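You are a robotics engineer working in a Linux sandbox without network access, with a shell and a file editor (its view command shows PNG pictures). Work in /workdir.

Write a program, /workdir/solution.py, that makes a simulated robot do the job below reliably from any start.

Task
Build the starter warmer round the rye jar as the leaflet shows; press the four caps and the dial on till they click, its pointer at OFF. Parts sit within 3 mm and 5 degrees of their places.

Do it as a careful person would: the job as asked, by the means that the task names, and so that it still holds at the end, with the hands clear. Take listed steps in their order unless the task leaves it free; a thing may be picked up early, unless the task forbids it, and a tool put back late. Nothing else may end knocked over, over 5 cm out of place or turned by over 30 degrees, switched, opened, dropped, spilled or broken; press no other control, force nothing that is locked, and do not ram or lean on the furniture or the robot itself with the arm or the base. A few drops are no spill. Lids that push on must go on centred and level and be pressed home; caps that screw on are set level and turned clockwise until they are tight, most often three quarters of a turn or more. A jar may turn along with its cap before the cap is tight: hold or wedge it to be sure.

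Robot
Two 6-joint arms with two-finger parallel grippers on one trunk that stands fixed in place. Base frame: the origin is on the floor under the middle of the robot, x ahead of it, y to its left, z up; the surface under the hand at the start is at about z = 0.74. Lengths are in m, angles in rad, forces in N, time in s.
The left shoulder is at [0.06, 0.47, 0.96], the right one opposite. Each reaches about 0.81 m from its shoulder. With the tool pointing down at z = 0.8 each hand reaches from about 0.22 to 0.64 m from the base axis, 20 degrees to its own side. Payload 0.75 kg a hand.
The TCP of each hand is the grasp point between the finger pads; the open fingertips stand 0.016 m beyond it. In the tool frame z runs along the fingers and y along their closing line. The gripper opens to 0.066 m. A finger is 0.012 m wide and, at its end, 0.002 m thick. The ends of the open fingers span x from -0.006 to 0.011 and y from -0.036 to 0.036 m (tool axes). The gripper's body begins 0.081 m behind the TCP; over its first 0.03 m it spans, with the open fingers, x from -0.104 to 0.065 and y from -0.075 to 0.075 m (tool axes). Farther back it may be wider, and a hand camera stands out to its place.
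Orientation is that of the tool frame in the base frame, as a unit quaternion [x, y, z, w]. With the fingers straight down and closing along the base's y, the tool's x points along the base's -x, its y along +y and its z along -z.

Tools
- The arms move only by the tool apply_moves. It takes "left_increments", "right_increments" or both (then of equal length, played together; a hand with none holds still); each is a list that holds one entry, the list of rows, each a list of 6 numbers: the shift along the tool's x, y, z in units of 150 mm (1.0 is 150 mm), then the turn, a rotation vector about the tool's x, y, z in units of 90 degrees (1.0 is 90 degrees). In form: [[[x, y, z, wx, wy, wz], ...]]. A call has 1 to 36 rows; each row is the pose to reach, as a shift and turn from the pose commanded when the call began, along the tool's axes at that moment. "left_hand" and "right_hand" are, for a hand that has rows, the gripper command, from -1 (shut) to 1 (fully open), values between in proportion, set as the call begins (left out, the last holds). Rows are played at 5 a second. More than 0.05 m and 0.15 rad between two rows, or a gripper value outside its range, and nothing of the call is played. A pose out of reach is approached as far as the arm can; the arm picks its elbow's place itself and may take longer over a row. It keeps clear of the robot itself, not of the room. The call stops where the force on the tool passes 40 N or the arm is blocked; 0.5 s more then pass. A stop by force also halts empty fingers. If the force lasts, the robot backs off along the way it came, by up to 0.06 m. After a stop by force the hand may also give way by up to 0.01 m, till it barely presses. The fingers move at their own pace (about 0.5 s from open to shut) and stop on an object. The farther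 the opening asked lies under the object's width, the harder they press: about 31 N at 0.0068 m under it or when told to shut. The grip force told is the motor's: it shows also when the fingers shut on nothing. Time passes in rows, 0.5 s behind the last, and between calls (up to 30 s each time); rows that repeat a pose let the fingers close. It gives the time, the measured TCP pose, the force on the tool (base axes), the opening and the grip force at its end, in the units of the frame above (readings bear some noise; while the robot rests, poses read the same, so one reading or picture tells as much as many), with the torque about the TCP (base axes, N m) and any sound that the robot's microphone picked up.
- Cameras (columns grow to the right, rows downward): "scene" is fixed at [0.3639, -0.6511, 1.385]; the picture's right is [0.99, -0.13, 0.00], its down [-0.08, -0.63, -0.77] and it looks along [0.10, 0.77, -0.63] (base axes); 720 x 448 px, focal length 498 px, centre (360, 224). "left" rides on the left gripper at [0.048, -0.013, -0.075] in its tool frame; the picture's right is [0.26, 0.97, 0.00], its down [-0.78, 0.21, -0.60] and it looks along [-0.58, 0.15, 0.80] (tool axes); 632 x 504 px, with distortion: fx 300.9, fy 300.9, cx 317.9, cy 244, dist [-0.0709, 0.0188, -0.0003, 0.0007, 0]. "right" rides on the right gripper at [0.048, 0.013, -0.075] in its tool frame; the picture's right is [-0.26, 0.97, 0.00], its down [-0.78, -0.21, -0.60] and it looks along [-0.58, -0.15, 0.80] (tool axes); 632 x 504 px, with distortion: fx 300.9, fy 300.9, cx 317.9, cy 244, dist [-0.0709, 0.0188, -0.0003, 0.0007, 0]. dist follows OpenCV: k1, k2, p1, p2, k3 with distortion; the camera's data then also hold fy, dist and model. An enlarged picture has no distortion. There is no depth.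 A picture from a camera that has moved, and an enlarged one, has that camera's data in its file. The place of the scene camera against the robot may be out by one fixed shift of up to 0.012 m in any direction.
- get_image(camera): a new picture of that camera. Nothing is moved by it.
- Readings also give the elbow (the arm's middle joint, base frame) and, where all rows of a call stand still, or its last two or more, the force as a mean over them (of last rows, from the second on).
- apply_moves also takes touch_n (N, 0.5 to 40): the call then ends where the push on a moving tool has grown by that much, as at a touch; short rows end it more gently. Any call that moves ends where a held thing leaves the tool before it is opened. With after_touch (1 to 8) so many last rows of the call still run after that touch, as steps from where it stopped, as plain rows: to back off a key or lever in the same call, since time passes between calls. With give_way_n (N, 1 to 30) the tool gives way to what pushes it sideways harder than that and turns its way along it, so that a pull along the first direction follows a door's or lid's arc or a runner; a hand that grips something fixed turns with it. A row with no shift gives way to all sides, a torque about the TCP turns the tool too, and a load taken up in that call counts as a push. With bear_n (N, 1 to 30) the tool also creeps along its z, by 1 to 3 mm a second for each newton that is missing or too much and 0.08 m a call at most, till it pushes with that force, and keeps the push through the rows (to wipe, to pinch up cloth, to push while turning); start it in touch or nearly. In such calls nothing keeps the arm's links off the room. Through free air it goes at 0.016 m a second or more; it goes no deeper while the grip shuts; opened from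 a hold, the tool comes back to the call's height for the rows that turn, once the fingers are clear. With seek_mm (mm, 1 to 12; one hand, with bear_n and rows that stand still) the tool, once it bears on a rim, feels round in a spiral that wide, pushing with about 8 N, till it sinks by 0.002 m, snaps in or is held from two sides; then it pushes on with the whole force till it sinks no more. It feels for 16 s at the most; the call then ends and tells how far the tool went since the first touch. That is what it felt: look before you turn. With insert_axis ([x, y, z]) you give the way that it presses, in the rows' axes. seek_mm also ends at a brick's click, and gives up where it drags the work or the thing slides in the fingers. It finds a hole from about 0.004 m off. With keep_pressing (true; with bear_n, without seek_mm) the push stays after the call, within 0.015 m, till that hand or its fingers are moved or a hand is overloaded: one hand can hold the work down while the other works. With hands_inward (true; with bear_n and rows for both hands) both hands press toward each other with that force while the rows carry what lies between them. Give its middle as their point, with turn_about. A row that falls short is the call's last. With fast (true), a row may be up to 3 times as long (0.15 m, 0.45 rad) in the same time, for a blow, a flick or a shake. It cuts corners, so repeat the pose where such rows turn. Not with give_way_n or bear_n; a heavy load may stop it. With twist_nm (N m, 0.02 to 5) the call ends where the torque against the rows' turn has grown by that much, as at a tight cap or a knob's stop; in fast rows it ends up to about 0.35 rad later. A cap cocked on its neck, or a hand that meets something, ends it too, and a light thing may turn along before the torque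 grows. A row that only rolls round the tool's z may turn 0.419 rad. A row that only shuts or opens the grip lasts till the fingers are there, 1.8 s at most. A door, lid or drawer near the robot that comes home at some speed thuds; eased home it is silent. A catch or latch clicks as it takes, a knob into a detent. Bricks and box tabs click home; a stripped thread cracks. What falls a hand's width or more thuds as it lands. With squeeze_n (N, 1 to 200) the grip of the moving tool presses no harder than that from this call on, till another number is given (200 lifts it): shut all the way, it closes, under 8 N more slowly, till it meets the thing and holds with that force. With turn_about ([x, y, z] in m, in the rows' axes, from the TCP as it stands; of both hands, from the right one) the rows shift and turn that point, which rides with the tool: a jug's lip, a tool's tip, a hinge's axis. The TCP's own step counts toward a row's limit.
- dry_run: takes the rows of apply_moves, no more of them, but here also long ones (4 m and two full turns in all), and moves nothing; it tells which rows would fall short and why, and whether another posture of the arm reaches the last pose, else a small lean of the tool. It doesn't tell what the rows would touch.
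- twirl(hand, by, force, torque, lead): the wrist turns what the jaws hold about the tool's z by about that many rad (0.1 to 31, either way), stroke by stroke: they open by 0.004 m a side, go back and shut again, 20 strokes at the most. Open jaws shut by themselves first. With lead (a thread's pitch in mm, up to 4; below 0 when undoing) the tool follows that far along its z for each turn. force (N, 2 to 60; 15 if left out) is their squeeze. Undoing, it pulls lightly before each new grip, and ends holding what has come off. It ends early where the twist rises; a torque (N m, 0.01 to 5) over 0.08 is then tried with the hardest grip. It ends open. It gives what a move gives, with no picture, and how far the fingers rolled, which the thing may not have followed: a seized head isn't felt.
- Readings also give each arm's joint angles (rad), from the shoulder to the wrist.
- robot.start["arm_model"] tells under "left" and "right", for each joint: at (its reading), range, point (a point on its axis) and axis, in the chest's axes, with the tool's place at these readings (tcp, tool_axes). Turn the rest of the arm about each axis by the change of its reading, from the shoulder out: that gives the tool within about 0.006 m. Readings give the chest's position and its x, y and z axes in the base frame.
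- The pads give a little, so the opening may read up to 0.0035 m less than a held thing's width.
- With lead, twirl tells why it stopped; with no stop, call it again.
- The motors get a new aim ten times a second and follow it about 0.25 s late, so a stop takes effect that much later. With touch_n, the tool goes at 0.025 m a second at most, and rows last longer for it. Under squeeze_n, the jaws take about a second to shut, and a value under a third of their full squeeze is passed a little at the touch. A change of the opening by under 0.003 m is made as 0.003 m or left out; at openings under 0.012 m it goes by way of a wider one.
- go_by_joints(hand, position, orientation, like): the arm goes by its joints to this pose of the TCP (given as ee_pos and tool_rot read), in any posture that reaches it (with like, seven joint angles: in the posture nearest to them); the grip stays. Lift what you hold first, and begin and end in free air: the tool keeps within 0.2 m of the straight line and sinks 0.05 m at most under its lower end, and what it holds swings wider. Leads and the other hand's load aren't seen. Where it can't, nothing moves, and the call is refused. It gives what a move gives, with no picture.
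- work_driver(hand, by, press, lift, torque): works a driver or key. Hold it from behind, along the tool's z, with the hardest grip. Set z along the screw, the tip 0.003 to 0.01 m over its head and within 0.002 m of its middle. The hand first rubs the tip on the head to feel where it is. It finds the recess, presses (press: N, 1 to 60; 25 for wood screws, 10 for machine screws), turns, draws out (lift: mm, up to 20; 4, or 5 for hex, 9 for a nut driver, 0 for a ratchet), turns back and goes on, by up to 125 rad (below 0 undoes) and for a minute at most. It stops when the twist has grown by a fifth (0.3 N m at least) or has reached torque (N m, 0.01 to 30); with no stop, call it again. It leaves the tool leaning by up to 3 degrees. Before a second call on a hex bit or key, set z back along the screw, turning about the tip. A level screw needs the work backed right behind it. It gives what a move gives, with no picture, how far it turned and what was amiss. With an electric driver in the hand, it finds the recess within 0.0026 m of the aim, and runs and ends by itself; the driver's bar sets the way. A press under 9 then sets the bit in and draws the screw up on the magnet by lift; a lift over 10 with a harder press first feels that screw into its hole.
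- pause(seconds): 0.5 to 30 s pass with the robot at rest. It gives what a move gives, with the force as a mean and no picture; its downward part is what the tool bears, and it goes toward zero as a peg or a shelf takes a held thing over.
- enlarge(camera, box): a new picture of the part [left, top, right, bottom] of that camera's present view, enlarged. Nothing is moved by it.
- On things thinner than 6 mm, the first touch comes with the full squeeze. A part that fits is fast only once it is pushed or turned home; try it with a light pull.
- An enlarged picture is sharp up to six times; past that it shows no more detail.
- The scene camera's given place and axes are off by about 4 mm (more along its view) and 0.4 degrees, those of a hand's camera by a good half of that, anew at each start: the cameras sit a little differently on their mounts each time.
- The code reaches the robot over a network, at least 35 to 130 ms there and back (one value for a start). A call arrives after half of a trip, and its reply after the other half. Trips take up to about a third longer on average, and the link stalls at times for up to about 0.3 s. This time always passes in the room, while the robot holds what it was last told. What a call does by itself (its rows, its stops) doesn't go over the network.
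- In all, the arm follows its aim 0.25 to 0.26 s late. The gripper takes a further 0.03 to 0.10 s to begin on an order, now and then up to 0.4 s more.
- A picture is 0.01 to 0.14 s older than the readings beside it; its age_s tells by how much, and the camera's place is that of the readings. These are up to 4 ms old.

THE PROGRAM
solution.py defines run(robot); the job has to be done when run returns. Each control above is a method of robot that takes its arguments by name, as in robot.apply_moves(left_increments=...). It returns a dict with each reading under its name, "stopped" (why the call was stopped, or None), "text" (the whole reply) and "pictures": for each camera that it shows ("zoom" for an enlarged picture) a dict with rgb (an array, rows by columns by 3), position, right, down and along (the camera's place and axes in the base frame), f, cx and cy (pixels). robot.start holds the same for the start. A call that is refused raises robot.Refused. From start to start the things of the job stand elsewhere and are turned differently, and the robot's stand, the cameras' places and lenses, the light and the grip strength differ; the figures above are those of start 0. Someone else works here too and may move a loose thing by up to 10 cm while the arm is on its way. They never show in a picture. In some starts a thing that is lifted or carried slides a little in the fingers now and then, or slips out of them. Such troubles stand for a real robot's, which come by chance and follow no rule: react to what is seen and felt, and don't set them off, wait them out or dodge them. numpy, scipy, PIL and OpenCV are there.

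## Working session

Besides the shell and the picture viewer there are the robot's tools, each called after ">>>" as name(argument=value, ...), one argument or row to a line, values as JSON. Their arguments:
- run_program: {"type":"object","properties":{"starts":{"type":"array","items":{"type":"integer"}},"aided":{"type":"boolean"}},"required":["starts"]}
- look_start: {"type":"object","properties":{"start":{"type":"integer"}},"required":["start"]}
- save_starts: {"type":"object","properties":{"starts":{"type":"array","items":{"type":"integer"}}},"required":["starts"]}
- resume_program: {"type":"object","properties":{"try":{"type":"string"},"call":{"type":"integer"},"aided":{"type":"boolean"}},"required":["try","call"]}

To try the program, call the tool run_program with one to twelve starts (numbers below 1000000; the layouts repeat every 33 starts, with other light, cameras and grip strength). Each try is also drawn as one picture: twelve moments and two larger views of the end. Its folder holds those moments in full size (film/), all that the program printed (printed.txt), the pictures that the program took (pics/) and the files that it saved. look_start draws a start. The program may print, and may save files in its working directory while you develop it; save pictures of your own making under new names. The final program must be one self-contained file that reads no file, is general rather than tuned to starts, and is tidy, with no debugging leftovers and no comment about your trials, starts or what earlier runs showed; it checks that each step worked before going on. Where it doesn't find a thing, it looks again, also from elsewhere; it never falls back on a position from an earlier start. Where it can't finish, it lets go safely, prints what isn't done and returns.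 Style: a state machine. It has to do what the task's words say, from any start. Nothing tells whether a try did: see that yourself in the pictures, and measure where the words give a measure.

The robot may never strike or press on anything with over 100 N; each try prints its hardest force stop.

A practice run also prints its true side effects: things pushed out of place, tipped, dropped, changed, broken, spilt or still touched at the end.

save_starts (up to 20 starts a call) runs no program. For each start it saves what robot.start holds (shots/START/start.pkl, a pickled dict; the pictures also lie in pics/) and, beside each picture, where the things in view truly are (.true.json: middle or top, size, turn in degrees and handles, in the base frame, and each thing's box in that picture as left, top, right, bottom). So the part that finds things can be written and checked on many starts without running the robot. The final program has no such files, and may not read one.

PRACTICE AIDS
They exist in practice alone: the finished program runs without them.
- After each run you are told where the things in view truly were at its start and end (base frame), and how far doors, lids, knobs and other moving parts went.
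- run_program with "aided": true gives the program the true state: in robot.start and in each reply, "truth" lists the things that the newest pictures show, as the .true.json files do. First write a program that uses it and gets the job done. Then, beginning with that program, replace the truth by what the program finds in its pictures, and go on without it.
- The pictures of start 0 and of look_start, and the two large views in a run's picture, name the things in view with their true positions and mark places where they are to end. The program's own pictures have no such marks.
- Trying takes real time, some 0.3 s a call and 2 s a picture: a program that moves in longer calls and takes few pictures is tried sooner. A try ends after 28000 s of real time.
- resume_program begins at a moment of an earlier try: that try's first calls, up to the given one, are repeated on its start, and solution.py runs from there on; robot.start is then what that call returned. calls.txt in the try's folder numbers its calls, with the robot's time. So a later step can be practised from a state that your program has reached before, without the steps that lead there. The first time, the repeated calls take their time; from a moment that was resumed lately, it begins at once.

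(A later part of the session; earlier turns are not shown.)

```bash
cd /workdir && cat src/d_parts.py
```

```text
# ---------------------------------------------------------------- the things on the table

BASE_TOP = 0.772
RACK_TOP = 0.766
RACK_FLOOR = 0.746
CORNERS = 0.05 * np.array([(1, 1), (-1, 1), (-1, -1), (1, -1)])
QUARTER = np.pi / 2


class Thing:
    """Something on the table. Its frame lies in the middle of its foot, unless its kind says otherwise."""
    period = 0.0  # the turn after which it looks the same; 0 for a round thing
    floor = TABLE  # the height of its frame where it waits
    levels = (0.0,)  # the heights in its frame at which its pattern is seen
    least = 0.75  # the likeness to its pattern that a find must have
    sure = 0.55  # the share of its outline that has to be found from close by
    grips = ((0.0, 0.0, np.arange(0, 360, 15) * DEG),)  # where it may be held, and which ways the hand may face
    lowest = 0.0025  # how far down the fingertips go on it
    spare = 0.016  # how much wider than its width the fingers open
    tilts = (-40, 45)  # how far, in degrees, the hand that holds it may tilt
    lift = 0.012  # how far it goes straight up from where it waits
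    stray = (0.004, 0.004, 0.003, 0.004, 0.004, 0.2)  # how far it may shift and turn from its seat, in its own axes
    leeway = 0.0035  # how far from there it may show and yet count as in its seat
    sturdy = True  # whether it stays put in the fingers while it is felt into its seat
    clicks = False  # whether it has to be pressed on till it clicks
    racked = False  # whether it waits upright in a rack
    crown, stance = -1.0, None  # the height above which it shows well among others, and how far it may lean in its rack
    flush = False  # whether its edges lie flush with the fingers that hold it
    play = (0.003, 0.0015, 0.003, 0.015, 0.03, 0.03)  # how far it may shift and turn between the fingers, in the tool's axes

    def __init__(self, frame):
        self.frame = self.home = frame
        self.riders = []  # the things that stand in it or on it

    def move(self, frame):
        """Notes a new pose, for its riders too."""
        for rider in self.riders:
            rider.frame = frame @ inverse(self.frame) @ rider.frame
        self.frame = frame

    def bodies(self):
        return [solid.at(self.frame) for solid in self.solids]

    @classmethod
    def opening(cls):
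        return min(cls.width + cls.spare, WIDEST)

    @classmethod
    @lru_cache(maxsize=None)
    def skin(cls):
        return np.vstack([solid.skin() for solid in cls.solids])

    @classmethod
    def pinch(cls, hold):
        """The middle of where the finger pads meet it, in the tool frame."""
        return PAD[carry(hold, PAD)[:, 2] < cls.height].mean(0)

    @classmethod
    @lru_cache(maxsize=None)
    def holds(cls, degrees):
        """The poses, in its own frame, at which a hand with this tilt can hold it with the gripper's body clear."""
        tilt, body, holds = degrees * DEG, hand_balls(WIDEST)[hand_balls(WIDEST)[:, 3] > 0], []
        for x, y, facings in cls.grips:
            for facing in facings:
                hold = pointing_down((0, 0, 0), facing, tilt)
                hold[2, 3] = cls.lowest - carry(hold, PAD)[:, 2].min()
                hold[:2, 3] = (x, y) - carry(hold, cls.pinch(hold))[:2]
                if all((solid.gap(carry(hold, body[:, :3])) > body[:, 3]).all() for solid in cls.solids):
                    holds.append(hold)
        return holds

    @classmethod
    def yaws(cls):
        return np.arange(0, cls.period, 5 * DEG) if cls.period else np.zeros(1)

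    @classmethod
    def mosaic(cls, views, grid):
        """How much of the thing's colour the views show at each cell, and which cells they show."""
        total, count = 0, 0
        for view in views:
            mask = view.mask(cls.colour)
            images, shown = zip(*[grid.seen(view, mask, cls.floor + level) for level in cls.levels])
            total, count = total + np.min(images, 0) * np.all(shown, 0), count + np.all(shown, 0)
        return total / np.maximum(count, 1), count > 0

    @classmethod
    def pattern(cls, x, y):
        """How it looks from above, and the area that this pattern covers."""
        return 1.0 * (np.hypot(x, y) < cls.radius), 1.0 * (np.hypot(x, y) < cls.radius + 0.01)

    @classmethod
    def turned(cls, frame, views):
        """Settles the turn of a find whose pattern does not tell it."""
        return frame


class Leaflet(Thing):
    """Its frame lies in the middle of its front edge."""
    name, colour, radius, period = "leaflet", "wood", 0.21, 2 * np.pi
    least = 0.5
    solids = [Solid([(x, y, z) for x, z in ((0, 0), (0.15, 0.28), (0.3, 0)) for y in (-0.215, 0.215)])]

    @classmethod
    def yaws(cls):
        return np.arange(-30, 31, 2) * DEG

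    @classmethod
    def pattern(cls, x, y):
        return 1.0 - (x > 0) * (abs(y) < 0.203), 1.0 * (abs(x - 0.01) < 0.03) * (abs(y) < 0.23)

    @staticmethod
    def outline(eye):
        return [("blue", 1, segment((0, 0.19, 0), (0, -0.19, 0), 60))]


class Base(Thing):
    """Its frame lies in the middle of the ring, on the top face, with the dial's panel toward -y."""
    name, radius, period, floor = "base", 0.145, 2 * np.pi, BASE_TOP
    solids = [block(-0.068, 0.068, -0.125, 0.068, TABLE - BASE_TOP, 0)]
    least, sure = 0.4, 0.7
    # It is held by the outer wall of a socket.
    grips = ([(0.063 * np.sign(x), y, (QUARTER, -QUARTER)) for x, y in CORNERS]
             + [(x, 0.063, (0, np.pi)) for x in (-0.05, 0.05)])
    width, spare, lowest, height, tilts = 0.01, 0.011, -0.006, 0.0, (-20, 35)

    @classmethod
    def mosaic(cls, views, grid):
        return brightest(views, grid, "blue", cls.floor)

    @classmethod
    def pattern(cls, x, y):
        socket = (abs(abs(x) - 0.05) < 0.0095) & (abs(abs(y) - 0.05) < 0.0095)
        panel = (abs(x) < 0.062) & (abs(y + 0.093) < 0.027)
        beyond = np.maximum(abs(x) - 0.068, abs(y + 0.0285) - 0.0965)
        return (beyond < 0) * (1 - 0.9 * socket - 0.25 * panel), 1.0 * (beyond < 0.015)

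    @staticmethod
    def outline(eye):
        return [("blue", 1, rectangle(-0.068, 0.068, -0.125, 0.068, 0, 0.01, 0.005)),
                ("blue", -1, rectangle(-0.0618, 0.0618, -0.12, -0.0663, 0, 0.003, 0.006)),
                ("blue", -1, np.vstack([square(0.0095, 0, 0.002, 0.004, x, y) for x, y in CORNERS]))]


class Rack(Thing):
    """A wooden block with a row of slots along its y."""
    period, least, sure = np.pi, 0.35, 0.4

    @classmethod
    def mosaic(cls, views, grid):
        return brightest(views, grid, "red", RACK_TOP, most=1.35 * WOOD[0])

    @classmethod
    def pattern(cls, x, y):
        slot = (abs(x) < cls.slot[0]) & (abs(y[..., None] - cls.slots).min(-1) < cls.slot[1] + 0.001)
        beyond = np.maximum(abs(x) - cls.half[0], abs(y) - cls.half[1])
        return (beyond < 0) * (1 - 1.2 * slot), 1.0 * (beyond < 0.008)

    @classmethod
    def outline(cls, eye):
        (x, y), (wide, long), z = cls.half, cls.slot, RACK_TOP - TABLE
        return [("red", 1, rectangle(-x, x, -y, y, z, 0.004, 0.005)),
                ("red", -1, np.vstack([rectangle(-wide, wide, at - long, at + long, z, 0.001, wide / 6) for at in cls.slots]))]


class PaneRack(Rack):
    name, radius, easy_reach = "pane rack", 0.106, 0.578
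    half, slot, slots = (0.0545, 0.0895), (0.047, 0.003), 0.045 * (np.arange(4) - 1.5)
    solids = [slab(0.055, 0.09, 0, RACK_TOP - TABLE)]


class PostRack(Rack):
    name, radius, easy_reach = "post rack", 0.103, 0.6
    half, slot, slots = (0.0247, 0.0997), (0.0101, 0.0101), 0.05 * (np.arange(4) - 1.5)
    solids = [slab(0.025, 0.1, 0, RACK_TOP - TABLE)]


class Dial(Thing):
    """Its pointer lies along x."""
    name, colour, radius, height = "dial", "orange", 0.013, 0.017
    levels = (0.004, 0.016)
    least, width, lowest, clicks = 0.6, 0.026, 0.004, True
    solids = [drum(radius, 0, height)]
    shape = Shape(lathe((radius, 0), (radius, 0.0152), (radius - MM, 0.0162)))
    pointer = Shape(block(0.002, 0.0125, -0.00095, 0.00095, 0.0162, height).corners)

    @classmethod
    def outline(cls, eye):
        pointer = cls.pointer.silhouette(eye, 0.0007)
        return [("teal", -1, cls.shape.silhouette(eye)), ("red", -1, pointer[abs(pointer[:, 3]) > 0.5])]

    @classmethod
    def turned(cls, frame, views):
        rings = carry(frame, [arc(radius, cls.height, 90)[:, :3] for radius in (0.005, 0.007, 0.009, 0.0105)])
        light = sum(np.where(view.shows(rings), sample(view.feature("red"), view.pixels(rings)), 255) for view in views)
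        return frame @ flat(yaw=(light.sum(0).argmin() + 0.5) * 4 * DEG)


class Plate(Thing):
    name, colour, radius, height = "heat plate", "steel", 0.029, 0.012
    levels = (height,)
    least, width, lowest, leeway = 0.8, 0.058, 0.004, 0.0022
    solids = [drum(radius, 0, height)]

    @classmethod
    def outline(cls, eye):
        return [("blue", 1, arc(0.02755, cls.height, 72))]


class Jar(Thing):
    name, colour, radius, height = "jar", "gold", 0.027, 0.076
    levels = (0.065, 0.074)
    least, width, lowest, tilts, leeway = 0.6, 0.054, 0.054, (-20, 60), 0.0018
    solids = [drum(radius, 0, height)]
    shape = Shape(lathe((0.0265, 0.063), (0.0265, 0.074), (0.0255, 0.075)))

    @classmethod
    def outline(cls, eye):
        return [("gold", 1, cls.shape.silhouette(eye, 0.004))]


class Post(Thing):
    name, colour, radius, period, floor = "post", "teal", 0.009, QUARTER, RACK_FLOOR
    shoulder, height, racked = 0.118, 0.134, True
    levels = (0.03, 0.05, 0.07, 0.09, 0.11)
    solids = [slab(0.008, 0.008, 0, shoulder), drum(0.003, shoulder, height)]
    grips = ((0.0, 0.0, np.arange(4) * QUARTER),)
    least, width, spare, lowest, tilts, lift = 0.4, 0.016, 0.012, 0.075, (-25, 10), 0.028
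    sure, flush, leeway = 0.45, True, 0.0045
    crown, stance = 0.117, (0.0003, 0.0003, 0.001, 0.03, 0.03, 0.03)
    shape = Shape(solids[0].corners)

    @classmethod
    def yaws(cls):
        return np.zeros(1)

    @classmethod
    def outline(cls, eye):
        """The outer edges of the prongs' tops, and the rim of those faces that show their colour."""
        sides, tops = cls.shape.silhouette(eye, 0.003, graze=0.02), square(0.0079, cls.shoulder, 0.0007, 0.0007)
        tops = tops[(abs(tops[:, :2]).min(1) > 0.0044) & ~cls.solids[1].hides(eye, tops[:, :3], 0.0005)]
        return [("teal", 1, np.vstack([tops, sides[sides[:, 2] < cls.shoulder - MM]]))]


class Pane(Thing):
    """Its face lies along x and z."""
    name, radius, period, floor, height, racked = "pane", 0.0455, np.pi, RACK_FLOOR, 0.096, True
    solids = [slab(0.0455, 0.0015, 0, height)]
    grips = ((0.0, 0.0, (0, np.pi)),)
    width, spare, lowest, tilts, lift = 0.003, 0.011, 0.062, (-25, 15), 0.028
    crown, stance = 0.085, (0.001, 0.0005, 0.001, 0.05, 0.004, 0.02)
    play, stray = (0.004, 0.0005, 0.004, 0.01, 0.05, 0.01), (0.001, 0.004, 0.003, 0.004, 0.004, 0.05)
    sure, leeway, sturdy = 0.45, 0.0045, False

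    @classmethod
    def outline(cls, eye):
        """The strip of its top edge with the nearer bevel, and the faint rim of its face."""
        end, top, face, bevel = cls.radius, cls.height, 0.0015, 0.0023
        bend = end - bevel
        lines = [((x, -face, z), (x, face, z), 5) for x, z in ((-bend, top), (bend, top), (end, top - bevel))]
        for y in (-face, face):
            lines += [((-bend, y, top), (0.015, y, top), 12), ((0.015, y, top), (bend, y, top), 12),
                      ((bend, y, top), (end, y, top - bevel), 3)]
        y = face if abs(eye[0]) < end else -face
        lines += [((end, y, top - 0.005), (end, y, 0.06), 14), ((end, y, 0.06), (end, y, 0.003), 12),
                  ((bend, face, 0), (-bend, face, 0), 14)]
        mirror = np.r_[np.copysign(1, eye[:2]), 1]
        return [("glass", 0, np.vstack([segment(a * mirror, b * mirror, count) for a, b, count in lines]))]


class Frame(Thing):
    name, colour, radius, height, period = "top frame", "white", 0.087, 0.008, QUARTER
    levels = (height,)
    solids = [block(0.038, 0.061, -0.061, 0.061, 0, 0.008).at(flat(yaw=k * QUARTER)) for k in range(4)]
    grips = [(0.0495 * np.cos(a), 0.0495 * np.sin(a), (a + QUARTER, a - QUARTER)) for a in np.arange(4) * QUARTER]
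    width, lowest, tilts = 0.023, 0.0015, (-20, 35)
    sure, stray = 0.5, (0.004, 0.004, 0.003, 0.03, 0.03, 0.2)

    @classmethod
    def pattern(cls, x, y):
        out = np.maximum(abs(x), abs(y))
        return 1.0 * (out > 0.038) * (out < 0.061), 1.0 * (out < 0.07)

    @classmethod
    def outline(cls, eye):
        return [("blue", 1, square(0.0606, cls.height, 0.008, 0.004)),
                ("blue", -1, np.vstack([square(0.0384, cls.height, 0.003, 0.004)]
                                       + [arc(0.0038, cls.height, 10, x, y) for x, y in CORNERS]))]


class Cap(Thing):
    name, colour, radius, height = "cap", "black", 0.009, 0.013
    levels = (0.002, 0.011)
    width, lowest, sturdy, clicks = 0.018, 0.0035, False, True
    solids = [drum(radius, 0, height)]
    shape = Shape(lathe((radius, 0), (radius, height - 1.2 * MM), (radius - 1.2 * MM, height)))

    @classmethod
    def outline(cls, eye):
        return [("red", -1, cls.shape.silhouette(eye))]


class Lid(Thing):
    name, colour, radius, height, period = "lid", "teal", 0.057, 0.03, QUARTER
    levels = (0.009,)
    width, lowest, stray = 0.02, 0.014, Frame.stray
    solids = [slab(0.043, 0.043, 0, 0.01), drum(0.01, 0.01, height)]
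    shape = Shape(np.vstack([lathe((0.0118, 0.0058), (0.0118, 0.008), (0.011, 0.009), facets=32) + (x, y, 0)
                             for x, y in 0.62 * CORNERS]))

    @classmethod
    def pattern(cls, x, y):
        beyond = np.hypot(np.maximum(abs(x) - 0.031, 0), np.maximum(abs(y) - 0.031, 0)) - 0.012
        return 1.0 * (beyond < 0), 1.0 * (beyond < 0.012)

    @classmethod
    def outline(cls, eye):
        return [("teal", 1, cls.shape.silhouette(eye, 0.003))]


def brightest(views, grid, feature, z, most=np.inf):
    """The brightest that any of the views shows at each cell, and which cells they show."""
    images, shown = zip(*[grid.seen(view, cv2.GaussianBlur(view.feature(feature), (0, 0), view.focal / 400), z)
                          for view in views])
    return np.minimum(np.max(np.multiply(images, shown), 0), most), np.any(shown, 0)


def candidates(kind, views, area, count, others=()):
    """The places in an area (x from, to, y from, to) that look most like a kind of thing, off the other solids."""
    grid = Grid(*area, np.clip(kind.radius / 40, 0.0015, 0.004))
    image, shown = kind.mosaic(views, grid)
    yaws = kind.yaws()
    scores = np.array([likeness(image, shown, *kind.pattern(*grid.stencil(kind.radius + 0.025, yaw))) for yaw in yaws])
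    best = scores.max(0)
    for solid in others:
        best[grid.covered(solid)] = 0
    return [(score, flat(grid.xs[column], grid.ys[row], kind.floor, yaws[scores[:, row, column].argmax()]))
            for score, row, column in grid.peaks(best, count, kind.radius * 1.5) if score > kind.least]
```

```bash
cd /workdir && cat src/e_bench.py
```

```text
# ---------------------------------------------------------------- the bench

WORKSPACE = (0.2, 0.84, -0.54, 0.56)
TABLE_TOP = block(0, 1.2, -1, 1, 0.6, TABLE)
TRUNK = block(-0.3, 0.186, -0.4, 0.4, 0.6, 0.95)
NEIGHBOURS = [block(0.2, 1, 0.54, 1, TABLE, 0.86), block(0.7, 1, -1, -0.36, TABLE, 1.0)]
UNSURVEYED = [block(0.2, 0.75, -0.6, 0.6, TABLE, 0.885),
              Solid([(x, y, z) for x, z in ((0.62, TABLE), (0.78, 1.04), (1.0, TABLE)) for y in (-1, 1)])]
SURVEY_SPOTS = {"left": ((0.33, 0.05), (0.55, 0.05), (0.66, 0.15), (0.6, 0.33), (0.35, 0.33)),
                "right": ((0.33, -0.02), (0.55, -0.02), (0.62, -0.25), (0.38, -0.25))}
# Height, distance toward the shoulder, and in degrees how far round the base and how far turned the camera is.
BASE_POSTURES = ((0.32, 0.1, 0, 0), (0.25, 0.14, 70, -50), (0.25, 0.05, 0, -115), (0.24, 0.24, 0, -20),
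                 (0.3, 0.18, -60, -30), (0.25, 0.14, -70, 60), (0.25, 0.05, 0, 115), (0.3, 0.18, 60, 40))


def clearance(bulk, solids, enough=0.03):
    """The least room between some balls and some solids, told up to what is enough."""
    least, lows, highs = enough, bulk[:, :3] - bulk[:, 3:] - enough, bulk[:, :3] + bulk[:, 3:] + enough
    lowest, highest = lows.min(0), highs.max(0)
    for solid in solids:
        low, high = solid.corners.min(0), solid.corners.max(0)
        if (highest > low).all() and (lowest < high).all():
            near = bulk[((highs > low) & (lows < high)).all(1)]
            least = (solid.gap(near[:, :3]) - near[:, 3]).min(initial=least)
    return least


class Clutter:
    """All that is neither bare table nor a known thing, taken to stand some centimetres high."""
    top = TABLE + 0.05

    def __init__(self, views, solids):
        self.grid = grid = Grid(*WORKSPACE, 0.004)
        bare, steepest = np.zeros((2, len(grid.ys), len(grid.xs)))
        for view in views:
            wood, shown = grid.seen(view, view.mask("wood"), TABLE)
            hidden = grid.seen(view, view.shade(solids, 6), TABLE)[0] > 0
            steep = shown * np.where(hidden, 0.01, unit(view.eye - grid.points(TABLE))[..., 2])
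            bare, steepest = np.where(steep > steepest, np.maximum(wood, hidden), bare), np.maximum(steep, steepest)
        patches = cv2.connectedComponents(cv2.morphologyEx((bare > 0.5).astype("u1"), cv2.MORPH_OPEN, np.ones((3, 3), "u1")))[1]
        taken = (patches != np.bincount(patches[patches > 0]).argmax()).astype("u1")
        taken = cv2.morphologyEx(taken, cv2.MORPH_OPEN, np.ones((4, 4), "u1"))
        taken[[0, -1]] = taken[:, [0, -1]] = 1
        self.distance = (cv2.distanceTransform(1 - taken, cv2.DIST_L2, 5) - cv2.distanceTransform(taken, cv2.DIST_L2, 5)) * grid.cell
        self.corners = np.array([(WORKSPACE[0], WORKSPACE[2], TABLE), (WORKSPACE[1], WORKSPACE[3], self.top)])

    def gap(self, points):
        column, row = np.clip(self.grid.cells(points), 0, np.array(self.distance.shape[::-1]) - 1).T
        return np.maximum(self.distance[row, column], points[:, 2] - self.top)


class Bench:
    """What is known of the things on the table, and the means to look at them and to move among them."""

    def __init__(self, robot):
        self.robot = robot
        self.left, self.right = self.arms = Arm(robot, "left"), Arm(robot, "right")
        self.lenses = {arm: robot.start["pictures"][arm.name] for arm in self.arms}
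        self.base, self.clutter = None, None
        self.things, self.parked = [], set()
        self.stands, self.sightings = [], []  # the poses that the base has had, and how the hands saw it there

    def all(self, kind):
        return [thing for thing in self.things if isinstance(thing, kind)]

    def carrier(self, thing):
        """What a thing stands in or on, or None where that is the table."""
        return next((other for other in self.things if thing in other.riders), None)

    def loose(self):
        """The parts that stand on the table."""
        return [part for part in self.all((Dial, Plate, Jar, Frame, Cap, Lid)) if not self.carrier(part)]

    def lifted(self, thing):
        if self.carrier(thing):
            self.carrier(thing).riders.remove(thing)

    def bodies(self, *without):
        return [solid for thing in self.things if thing not in without for solid in thing.bodies()]

    def obstacles(self, *without):
        return [TABLE_TOP, TRUNK] + NEIGHBOURS + ([self.clutter] if self.clutter else UNSURVEYED) + self.bodies(*without)

    # ---- moving

    def route(self, arm, goal, hand, solids):
        """The lowest way up, across and down to a set of joint readings that keeps clear, or None."""
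        def room(path):
            return clearance(np.vstack([arm.bulk(joints, hand) for joints in path]), solids)

        def rise(joints, height):
            tool = arm.tool_at(joints)
            count = int(np.ceil(max(height - tool[2, 3], 0) / 0.03))
            return [joints] + [arm.drawn_in(raised(tool, (height - tool[2, 3]) * (k + 1) / count)) for k in range(count)]

        ends = min(room([arm.joints]), room([goal]))
        best = None
        for height in np.arange(min(arm.tool[2, 3], arm.tool_at(goal)[2, 3]), 1.14, 0.025):
            up, down = rise(arm.joints, height), rise(goal, height)[::-1]
            if any(joints is None for joints in up + down):
                break
            across = list(np.linspace(up[-1], down[0], int(abs(down[0] - up[-1]).max() / 0.04) + 2))
            free = min(room(across) - 0.01, room(up + down))
            if best is None or free > best[0] + 0.001:
                best = free, up[1:] + up[-1:] * (len(up) > 1) + across[-1:] * (1 + (len(down) > 1)) + down[1:]
            if free > min(0.015, ends - 0.001) and room(across) > 0.02:
                break
        return best[1] if best and best[0] > min(0, ends - 0.011) else None

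    def travel(self, arm, goal, opening=None):
        """Takes an arm, with what it holds, to a set of joint readings; the other arm gets out of the way first."""
        other = self.left if arm is self.right else self.right
        if other not in self.parked:
            self.park(other)
        self.go(arm, goal, opening)

    def go(self, arm, goal, opening=None):
        hand = hand_balls(round(max(arm.opening, opening or 0), 3))
        if arm.load:
            hand = np.vstack([hand, balls(carry(inverse(arm.hold), arm.load.skin()), 0)])
        path = None if goal is None else self.route(arm, goal, hand, self.obstacles(arm.load))
        if path is None:
            raise Setback(f"there is no clear way for the {arm.name} arm")
        self.parked.discard(arm)
        arm.pursue(path, rest=2, opening=opening)

    def park(self, arm):
        self.go(arm, arm.solve(pointing_down((0.33, 0.45 * arm.side, 1.06), 0)))
        self.parked.add(arm)

    # ---- looking

    def picture(self, arm, around=None, margin=0.02):
        """A new picture from a hand at rest; enlarged, where points are given, to what lies round them."""
        if around is None:
            return View(self.robot.get_image(camera=arm.name)["pictures"][arm.name], arm)
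        whole = View(self.lenses[arm], arm)
        pixels = whole.pixels(around)
        pad = margin * whole.focal / np.linalg.norm(around.mean(0) - whole.eye)
        low, high = np.clip(pixels.min(0) - pad, 0, whole.size), np.clip(pixels.max(0) + pad, 0, whole.size)
        size = whole.size * np.clip(((high - low) / whole.size).max(), 1 / 5, 1)
        corner = np.clip((low + high - size) / 2, 0, whole.size - size)
        box = [int(round(value)) for value in (*corner, *corner + size)]
        return View(self.robot.enlarge(camera=arm.name, box=box)["pictures"]["zoom"], arm)

    def face(self, arm, target, height, away=0.0, round_by=0.0, turn=0.0, opening=WIDEST):
        """Shows a point to a hand's camera, from a height over it and some way toward the shoulder."""
        bearing = arm.bearing(target)
        for extra in np.arange(0, 0.3, 0.02):
            eye = target + height * UP - rot([0, 0, bearing + round_by]) @ [away, 0, 0] - rot([0, 0, bearing]) @ [extra, 0, 0]
            joints = arm.solve(arm.looking(eye, target, bearing + turn))
            if joints is not None and clearance(arm.bulk(joints, hand_balls(WIDEST)), self.obstacles()) > 0.015:
                self.travel(arm, joints, opening)
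                return True
        return False

    def screens(self, thing):
        """The solids that can hide a part of a thing."""
        foot = thing.frame[2, 3]
        return [solid for other in self.things if other is not thing and not isinstance(other, Pane)
                for solid in other.bodies() if solid.corners[:, 2].max() > foot + 0.005]

    # ---- calibration

    def glimpse_base(self, view, middle, half):
        """The base as one picture shows it, allowing for a camera whose pose is known only roughly."""
        grid = Grid(middle[0] - half, middle[0] + half, middle[1] - half, middle[1] + half, 0.004)
        image, shown = Base.mosaic([view], grid)
        yaws = Base.yaws()
        scores = np.array([likeness(image, shown, *Base.pattern(*grid.stencil(0.165, yaw))) for yaw in yaws])
        fits = []
        for sector in np.split(np.arange(len(yaws)), 6):
            for score, row, column in grid.peaks(scores[sector].max(0), 2, 0.05):
                if score > 0.6 * scores.max():
                    yaw = yaws[sector[scores[sector, row, column].argmax()]]
                    fits.append(fit([view], Base.outline, flat(grid.xs[column], grid.ys[row], BASE_TOP, yaw),
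                                    [0.03] * 3 + [0.1] * 3, np.array([10, 7, 4, 2.5, 1.5, 1]) * MM))
        best = max(fits, key=lambda found: found.count * found.support, default=None)
        return best if best and best.support > 0.65 and best.count > 90 else None

    def search_base(self):
        for arm, x, y in ((self.left, 0.46, 0.08), (self.left, 0.56, 0.1), (self.left, 0.38, 0.02),
                          (self.right, 0.5, -0.1), (self.left, 0.48, 0.25), (self.right, 0.4, -0.2)):
            if self.face(arm, np.array([x, y, BASE_TOP]), 0.36, 0.1, opening=0):
                found = self.glimpse_base(self.picture(arm), (x, y), 0.3)
                if found:
                    self.base = self.base or Base(found.frame)
                    self.base.move(level(found.frame, BASE_TOP))
                    return
        raise Setback("the base is not in sight")

    def sight_base(self, arm, count):
        """Measures the base from so many postures of an arm, and corrects the arm's errors by them."""
        middle, seen = carry(self.base.frame, [0, -0.0285, 0]), 0
        for height, away, round_by, turn in BASE_POSTURES:
            if seen == count or not self.face(arm, middle, height, away, round_by * DEG, turn * DEG, opening=0):
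                continue
            view = self.picture(arm, self.base.bodies()[0].corners, 0.015 if seen > 2 else 0.04)
            found = self.glimpse_base(view, middle, 0.2)
            if found:
                seen += 1
                spread = np.linalg.inv(found.information) + np.diag([0.2 * MM] * 3 + [0.0007] * 3) ** 2
                self.sightings.append((arm, view.joints, inverse(view.frame) @ found.frame, len(self.stands) - 1,
                                       np.linalg.cholesky(np.linalg.inv(spread)).T))
                self.adjust()
        if seen < count * 0.6:
            raise Lost(self.base, f"is not seen well enough by the {arm.name} camera")

    def calibrate(self, count):
        """Measures the base where it now stands with both hands."""
        self.stands.append(self.base.frame)
        for arm in self.arms:
            self.sight_base(arm, count)

    def adjust(self):
        """Finds the encoder offsets, camera mounts and base poses that explain all sightings of the base."""
        stands, split = self.stands, 2 * len(ERRORS)
        spreads = np.r_[ERRORS, ERRORS, np.ones(3 * len(stands))]

        def misses(values):
            for arm, errors in zip(self.arms, (values * spreads)[:split].reshape(2, -1)):
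                arm.correct(errors)
            self.stands = [stand @ flat(x, y, 0, yaw) for stand, (x, y, yaw) in zip(stands, values[split:].reshape(-1, 3))]
            return np.concatenate([values] + [weight @ untwist(inverse(arm.tool_at(joints) @ arm.mount @ seen) @ self.stands[k])
                                              for arm, joints, seen, k, weight in self.sightings])

        values = np.r_[self.left.errors, self.right.errors, np.zeros(3 * len(stands))] / spreads
        misses(least_squares(misses, values, x_scale="jac", loss="soft_l1", f_scale=2, max_nfev=12).x)
        self.base.move(self.stands[-1])

    # ---- finding things

    def overview(self, arm, spots):
        """Pictures from high above some places on the table."""
        return [self.picture(arm) for x, y in spots
                if self.face(arm, np.array([x, y, TABLE]), 0.38, 0.08, 0, -arm.bearing((x, y)))]

    def learn_wood(self, arm, views):
        """Notes the table's colour in a hand's camera; all other colours are judged against it."""
        grid = Grid(0.3, 0.64, -0.3, 0.33, 0.005)
        seen = [grid.seen(view, view.rgb.astype("f4"), TABLE) for view in views]
        if seen:
            arm.wood = np.median(np.vstack([image[shown] for image, shown in seen]), 0)

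    def find(self, kind, views, count, others):
        """Up to so many things of a kind, apart from some other solids; both their pattern and their outline have to fit."""
        finds = []
        for score, frame in candidates(kind, views, WORKSPACE, count + 2, others):
            frame = kind.turned(frame, views)
            found = fit(views, kind.outline, frame, [0.004, 0.004, 1e-5, 1e-5, 1e-5, 0.05], COARSE[1:4], self.screens(kind(frame)))
            if found.support > 0.22:
                finds.append((score + found.support, kind(found.frame)))
        return [thing for _, thing in sorted(finds, key=lambda find: -find[0])[:count]]

    def take_stock(self, views):
        """Finds all things in the pictures; returns the names of those that are missing."""
        self.things, missing = [self.base], []
        for view in views:
            view.place()
        for kind, count in ((Leaflet, 1), (Lid, 1), (Frame, 1), (Jar, 1), (PaneRack, 1), (PostRack, 1), (Plate, 1),
                            (Dial, 1), (Cap, 4)):
            found = self.find(kind, views, count, self.bodies())
            self.things += found
            missing += [kind.name] * (count - len(found))
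        for rack_kind, kind in ((PostRack, Post), (PaneRack, Pane)):
            for rack in self.all(rack_kind):
                rack.riders = [kind(rack.frame @ flat(0, y, RACK_FLOOR - TABLE)) for y in rack.slots]
                self.things += rack.riders
        if not missing:
            self.clutter = Clutter(views, self.bodies())
        return missing

    def relocate(self, thing):
        """Looks for a thing from above: round its last place, and then all over the table."""
        if isinstance(thing, Base):
            return self.search_base()
        if isinstance(thing, (Post, Pane)):
            raise Lost(thing, "has fallen")
        x, y = thing.frame[:2, 3]
        nearer = min(self.arms, key=lambda arm: np.linalg.norm(arm.shoulder[:2] - (x, y)))
        rounds = ((nearer, ((x, y), (x - 0.08, y + 0.06), (x + 0.05, y - 0.06))),
                  *((arm, SURVEY_SPOTS[arm.name]) for arm in self.arms))
        views = []
        for arm, spots in rounds:
            views += self.overview(arm, spots)
            found = views and self.find(type(thing), views, 1, self.bodies(thing, *thing.riders))
            if found:
                turn = wrap(yaw_of(found[0].frame) - yaw_of(thing.frame), thing.period or 2 * np.pi)
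                return thing.move(flat(*found[0].frame[:3, 3], yaw_of(thing.frame) + turn))
        raise Lost(thing, "is nowhere to be seen")
```

```bash
cd /workdir && cat src/f_plan.py
```

```text
# ---------------------------------------------------------------- planning

SOCKET_DEPTH = 0.0205
SHOULDERS = Post.shoulder - SOCKET_DEPTH  # how high the frame lies over the base
TOWER = slab(0.061, 0.061, 0, SHOULDERS + 0.02)
HOVER = 0.018  # how high over its way in a part is first held
DRAG_STEP = 0.01
RUBBING = 0.08  # how far from its middle, on the whole, the base rubs on the table
WORTH_A_DRAG = 2.5  # the least gain in cost for which a thing is dragged
LEAST_BEND = 0.56  # the elbow's reading at the longest reach that leaves room to correct


@dataclass(eq=False)
class Seat:
    """A part's place on the base."""
    kind: type
    place: np.ndarray
    rise: float  # how far the part goes in
    period: float  # the turn after which the part fits again; 0 if it fits at any turn
    part: Thing = None  # what has been put there
    clicked: bool = False
    done: bool = False  # whether that sits as it should

    @property
    def slack(self):
        """How high a part may stand and yet count as in, or as ready to be pressed."""
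        return self.rise - 0.004 if self.kind.clicks else 0.003

    def targets(self, base):
        turns = np.arange(0, 2 * np.pi - 1e-6, self.period or 15 * DEG)
        return [(0.0, base @ self.place @ flat(yaw=yaw)) for yaw in turns]


def leaflet_steps():
    """The seats of the leaflet's steps 2 to 9. Within a step the order is free."""
    return [[Seat(Dial, flat(0.035, -0.093, 0.001, QUARTER), 0.011, 2 * np.pi)],
            [Seat(Plate, flat(z=MM), 0.003, 0)],
            [Seat(Jar, flat(z=MM + Plate.height), 0.0, 0)],
            [Seat(Post, flat(x, y, -SOCKET_DEPTH), SOCKET_DEPTH, QUARTER) for x, y in CORNERS],
            [Seat(Pane, flat(yaw=k * QUARTER) @ flat(0, 0.05, MM), SHOULDERS - MM, np.pi) for k in range(4)],
            [Seat(Frame, flat(z=SHOULDERS), Post.height - Post.shoulder, QUARTER)],
            [Seat(Cap, flat(x, y, SHOULDERS + Frame.height), 0.008, 0) for x, y in CORNERS],
            [Seat(Lid, flat(z=SHOULDERS + Frame.height - 0.0058), 0.006, QUARTER)]]


@dataclass
class Plan:
    """One arm's way to take a part and put it somewhere."""
    cost: float
    arm: Arm
    part: Thing
    hold: np.ndarray  # the tool's pose in the part's frame
    target: np.ndarray  # the part's pose at the end


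@dataclass
class Drag:
    """One arm's way to slide the base, or a rack, over the table by a handle."""
    arm: Arm
    thing: Thing
    handle: Thing
    hold: np.ndarray  # the tool's pose in the handle's frame
    path: list  # the thing's poses on the way
    in_the_way: list  # the parts that have to be put aside first


def standing_off(kind, hold):
    """The hold drawn back along the fingers till their tips are well over the part."""
    return hold @ flat(z=(kind.height - kind.lowest + 0.016) / hold[2, 2])


def strain(arm, tools, opening, solids):
    """How awkward some tool poses are for an arm; endless where it cannot take them or would touch something."""
    postures = []
    for tool in tools:
        postures.append(arm.solve(tool))
        if postures[-1] is None or postures[-1][2] < LEAST_BEND or abs(postures[-1] - postures[-2:][0]).max() > 1:
            return np.inf
    postures = np.array(postures)
    bulk = np.vstack([arm.bulk(joints, hand_balls(opening)) for joints in postures])
    if clearance(bulk, solids) < 0.0005:
        return np.inf
    tight = max(0.0, 1 - clearance(bulk + [0, 0, 0.007, 0], solids) / 0.008)
    stretched, straight = max(0.0, 1.0 - postures[:, 2].min()), max(0.0, 0.7 - postures[:, 4].min())
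    near_end = max(0.0, abs(postures[:, 5]).max() - 2.6)
    return 4 * tight + 12 * stretched ** 2 + 20 * (straight ** 2 + near_end) + 0.05 * (postures[0, [3, 5]] ** 2).sum()


def ways_to_take(bench, parts, care=1.0, further=(), without=()):
    """Yields the cost, part, arm and hold of each way to take one of some parts, after the cost of its tilt alone."""
    kind, obstacles = type(parts[0]), [bench.obstacles(part, *without) + list(further) for part in parts]
    tilts = range(kind.tilts[0], kind.tilts[1] + 1, 5)
    for tilting, degrees in sorted((care * (degrees / 15) ** 2 + excess(-degrees, 20, 8), degrees) for degrees in tilts):
        for (part, solids), arm, hold in itertools.product(zip(parts, obstacles), bench.arms, kind.holds(degrees)):
            tools = part.frame @ hold, raised(part.frame @ hold, part.lift), part.frame @ standing_off(kind, hold)
            yield tilting, tilting + strain(arm, tools, kind.opening(), solids), part, arm, hold


def cost_to_take(bench, part, further=(), without=()):
    """The least cost of taking a part, with some further solids in the way or without some things."""
    least = np.inf
    for tilting, taking, *_ in ways_to_take(bench, [part], 1.0, further, without):
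        if tilting >= least:
            break
        least = min(least, taking)
    return least


def best_plan(bench, parts, targets, seat=None, limit=np.inf):
    """The easiest way for either arm to put one of some parts at one of some poses, or None.

    The targets are pairs of a cost and a pose, the cheapest first; they lie on the table unless a seat is given.
    """
    best, known, rise = None, {}, seat.rise if seat else 0.0
    solids = bench.obstacles(*parts[:1] * (len(parts) == 1))
    for tilting, taking, part, arm, hold in ways_to_take(bench, parts, 1.0 if seat else 0.4):
        if tilting + targets[0][0] >= limit:
            break
        for cost, target in targets:
            if taking + cost >= limit:
                break
            end = target @ hold
            key = arm.name, (end.round(4) + 0.0).tobytes()
            if key not in known:
                known[key] = strain(arm, [raised(end, up) for up in (rise + HOVER, rise / 2, 0)], part.opening(), solids)
            if taking + cost + known[key] < limit:
                limit = taking + cost + known[key]
                best = Plan(limit, arm, part, hold, target)
    return best


class Floor:
    """How far each spot of the table lies from the clutter, and from each of some groups of solids."""

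    def __init__(self, bench, groups):
        self.grid = grid = bench.clutter.grid
        free = [~np.any([grid.covered(solid) for solid in group], 0) for group in groups]
        self.maps = np.array([bench.clutter.distance + 0.005] + [
            (cv2.distanceTransform(cells.astype("u1"), cv2.DIST_L2, 5) - 0.5) * grid.cell for cells in free])

    def room(self, points):
        """The least distance of each set of points from the clutter and from each group."""
        column, row = np.moveaxis(np.clip(self.grid.cells(points), 0, np.array(self.maps.shape[:0:-1]) - 1), -1, 0)
        return self.maps[:, row, column].min(-1)


def reaches(bench, places):
    """How far some places lie from the left and from the right shoulder."""
    return [np.linalg.norm(places[..., :2] - arm.shoulder[:2], axis=-1) for arm in bench.arms]


def excess(length, easy, unit_of_cost):
    return (np.maximum(length - easy, 0) / unit_of_cost) ** 2


def placed(poses, points):
    """Points of a thing, seen from above, at each of some rows of x, y and yaw."""
    spots = (poses[..., :1] + 1j * poses[..., 1:2]) + np.exp(1j * poses[..., 2:]) * (points[:, 0] + 1j * points[:, 1])
    return np.stack([spots.real, spots.imag], -1)


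def awkwardness(bench, thing, poses, shielded, slack=1.0):
    """What it would cost to work with the base, or a rack, at some rows of x, y and yaw.

    The left hand has to reach over the base's far wall, and to fit between the near wall and the trunk. A rack has to end near where it stood, but may
    stray for a while from parts that it shields from the hands.
    """
    if isinstance(thing, Base):
        left, right = reaches(bench, poses)
        far_wall = np.sort(reaches(bench, placed(poses, CORNERS))[0])[..., 2]
        return (excess(left, 0.49, 0.018) + excess(far_wall, 0.535, 0.005) + excess(-poses[..., 0], -0.34, 0.007)
                + 8 * np.log1p(excess(right, 0.57, 0.022) / 8))
    slots = placed(poses, carry(inverse(thing.frame), [rider.frame[:3, 3] for rider in thing.riders]))
    cost = excess(reaches(bench, slots)[0].max(-1), thing.easy_reach, 0.012)
    for part in shielded:
        wanted = max(0.19, min(apart(part.frame, rider.frame) for rider in thing.riders) + 0.02)
        cost = cost + 20 * (np.linalg.norm(slots - part.frame[:2, 3], axis=-1).min(-1) < wanted)
    off = np.maximum(np.linalg.norm(poses[..., :2] - thing.home[:2, 3], axis=-1) / 0.04,
                     abs(wrap(poses[..., 2] - yaw_of(thing.home))) / (17 * DEG))
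    return cost + (3 if shielded else 1000) * (off > slack)


def trails(thing, grip):
    """The rows of x, y and yaw that a thing goes through, step by step, when a point of it is led along various curves.

    The base is too heavy to be turned by the fingers, so it trails; a rack turns with the hand.
    """
    heading, bend = np.array(list(itertools.product(np.arange(0, 360, 10) * DEG, (-12, -6, 0, 6, 12)))).T
    lever = grip - complex(*thing.solids[0].corners.mean(0)[:2])
    yaw, rows = yaw_of(thing.frame) + 0 * bend, []
    point = complex(*thing.frame[:2, 3]) + grip * np.exp(1j * yaw)
    for step in range(28):
        way = DRAG_STEP * np.exp(1j * (heading + bend * DRAG_STEP * step))
        trailing = (way * np.conj(lever * np.exp(1j * yaw))).imag / (RUBBING ** 2 + abs(lever) ** 2)
        point, yaw = point + way, yaw + (trailing if isinstance(thing, Base) else bend * DRAG_STEP / 2)
        middle = point - grip * np.exp(1j * yaw)
        rows.append(np.c_[middle.real, middle.imag, yaw])
    return np.stack(rows, 1)


def plan_drag(bench, thing, stuck=()):
    """A drag that brings the base, or a rack, within easier reach, or None. What is stuck cannot be put aside."""
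    now = np.array([*thing.frame[:2, 3], yaw_of(thing.frame)])
    near = [part for part in bench.loose() if apart(part.frame, thing.frame) < 0.3 and part not in stuck]
    shielded = [part for part in near if thing is not bench.base and isinstance(part, (Dial, Plate, Jar))
                and cost_to_take(bench, part) == np.inf and cost_to_take(bench, part, without=[thing] + thing.riders) < np.inf]
    best, limit = None, awkwardness(bench, thing, now, shielded, 1.1) - WORTH_A_DRAG
    if limit < 0:
        return None
    others = [other for other in bench.things if other is not thing and not bench.carrier(other)]
    floor, solids = Floor(bench, [other.bodies() for other in others]), bench.obstacles(thing, *thing.riders)
    tolls = np.array([np.inf] + [1.0 if other in bench.loose() and other not in stuck else np.inf for other in others])
    low, high = thing.solids[0].corners.min(0), thing.solids[0].corners.max(0)
    rim = rectangle(low[0], high[0], low[1], high[1], 0, -0.004, 0.012)
    margins = np.minimum(0.012, floor.room(placed(now, rim)) - 0.003)[:, None, None]

    @lru_cache(maxsize=None)
    def pulls(x, y):
        paths = trails(thing, complex(x, y))
        blocked = np.logical_or.accumulate(floor.room(placed(paths, rim)) < margins, -1)
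        costs = awkwardness(bench, thing, paths, shielded) + np.where(blocked, tolls[:, None, None], 0).sum(0)
        return paths, blocked, costs + 6 * DRAG_STEP * np.arange(paths.shape[1])

    for tilting, taking, handle, arm, hold in ways_to_take(bench, [thing] if thing is bench.base else thing.riders, 0.2):
        if taking >= limit:
            continue
        inward = inverse(thing.frame) @ handle.frame @ hold
        paths, blocked, costs = pulls(*carry(inward, handle.pinch(hold))[:2].round(2))
        for curve in np.argsort(costs.min(1))[:12]:
            steps = costs[curve].argmin()
            if taking + costs[curve, steps] >= limit:
                break
            path = [flat(x, y, thing.floor, yaw) for x, y, yaw in paths[curve, steps::-2][::-1]]
            cost = taking + costs[curve, steps] + strain(arm, [step @ inward for step in [thing.frame] + path], handle.opening(), solids)
            if cost < limit:
                limit, best = cost, Drag(arm, thing, handle, hold, path, list(itertools.compress(others, blocked[1:, curve, steps])))
    if best:
        moved = [solid.at(best.path[-1] @ inverse(thing.frame)) for each in [thing] + thing.riders for solid in each.bodies()]
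        best.in_the_way += [part for part in near if part not in best.in_the_way and apart(part.frame, best.path[-1]) < 0.25
                            and cost_to_take(bench, part, moved) == np.inf and cost_to_take(bench, part) < np.inf]
    return best


def free_spots(bench, part, cost_at, count, keep_off=()):
    """Some good places on the table for a part, well apart; each is a list of pairs of cost and pose, variously turned."""
    floor = Floor(bench, [bench.bodies(part) + list(keep_off)])
    room = floor.maps.min(0) - part.skin()[:, 0].max()
    costs = cost_at(floor.grid.points(TABLE)) + excess(-room, -0.045, 0.02) + 1000 * (room < 0.012)
    spots = []
    for score, row, column in floor.grid.peaks(-costs, count, 0.03):
        turns = np.array([0, 1, -1, 2, -2, 3, -3, 4, -4, 5, -5, 6, -6, 8, -8, 10, -10, 12]) * 15 * DEG
        poses = [flat(floor.grid.xs[column], floor.grid.ys[row], TABLE, yaw_of(part.frame) + turn) for turn in turns]
        spots.append([(-score, spot) for spot in poses if score > -1000 and floor.room(carry(spot, part.skin())).min() > 0.008])
    return [spot for spot in spots if spot]


def spots_for(bench, arm, part, count, keep_off=()):
    """Free places near a part that lie within an arm's easy reach."""
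    def cost_at(places):
        reach = reaches(bench, places)[bench.arms.index(arm)]
        return excess(reach, 0.53, 0.04) + excess(-reach, -0.33, 0.02) + 4 * np.linalg.norm(places - part.frame[:3, 3], axis=-1)

    return free_spots(bench, part, cost_at, count, keep_off)


def plan_aside(bench, part, keep_off, base):
    """A way to put a part off some solids and, if there is room, well away from where the base is to stand; or None."""
    for reach in (0.15, 0.12, 0.07):
        solids = keep_off + [drum(reach, 0, MM).at(base)]
        targets = [target for arm in bench.arms for spot in spots_for(bench, arm, part, 8, solids) for target in spot]
        plan = targets and best_plan(bench, [part], sorted(targets, key=lambda target: target[0]))
        if plan:
            return plan


def shut_in(bench, part):
    """Whether a part that is wanted late would be hard to get at once the walls stand."""
    return cost_to_take(bench, part, [TOWER.at(bench.base.frame)]) > cost_to_take(bench, part) + 4


def plan_access(bench, parts):
    """A way to put aside a loose part that keeps the hands from one of some parts, or None."""
    for part, other in itertools.product(parts, bench.loose()):
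        if other is not part and apart(part.frame, other.frame) < 0.2 and cost_to_take(bench, part, without=[other]) < np.inf:
            plan = plan_aside(bench, other, [drum(0.15, 0, MM).at(part.frame)], bench.base.frame)
            if plan and cost_to_take(bench, part) == np.inf:
                return plan


def plan_relay(bench, parts, seat, limit):
    """A way to stand a part on the table where it is easier to take to its seat, with either arm; or None."""
    part, best = min(parts, key=lambda part: abs(part.frame[1, 3])), None
    start, nearer = part.frame, bench.arms[np.argmin(reaches(bench, part.frame[:, 3]))]
    shared = free_spots(bench, part, lambda places: excess(np.maximum(*reaches(bench, places)), 0.55, 0.03), 7)
    for spot in shared + spots_for(bench, nearer, part, 4):
        first = best_plan(bench, [part], [(0.0, target) for _, target in spot], limit=limit)
        if first:
            part.frame = first.target
            second = best_plan(bench, [part], seat.targets(bench.base.frame), seat, limit - first.cost)
            part.frame = start
            if second:
                best, limit = first, first.cost + second.cost - 0.5
    return best
```

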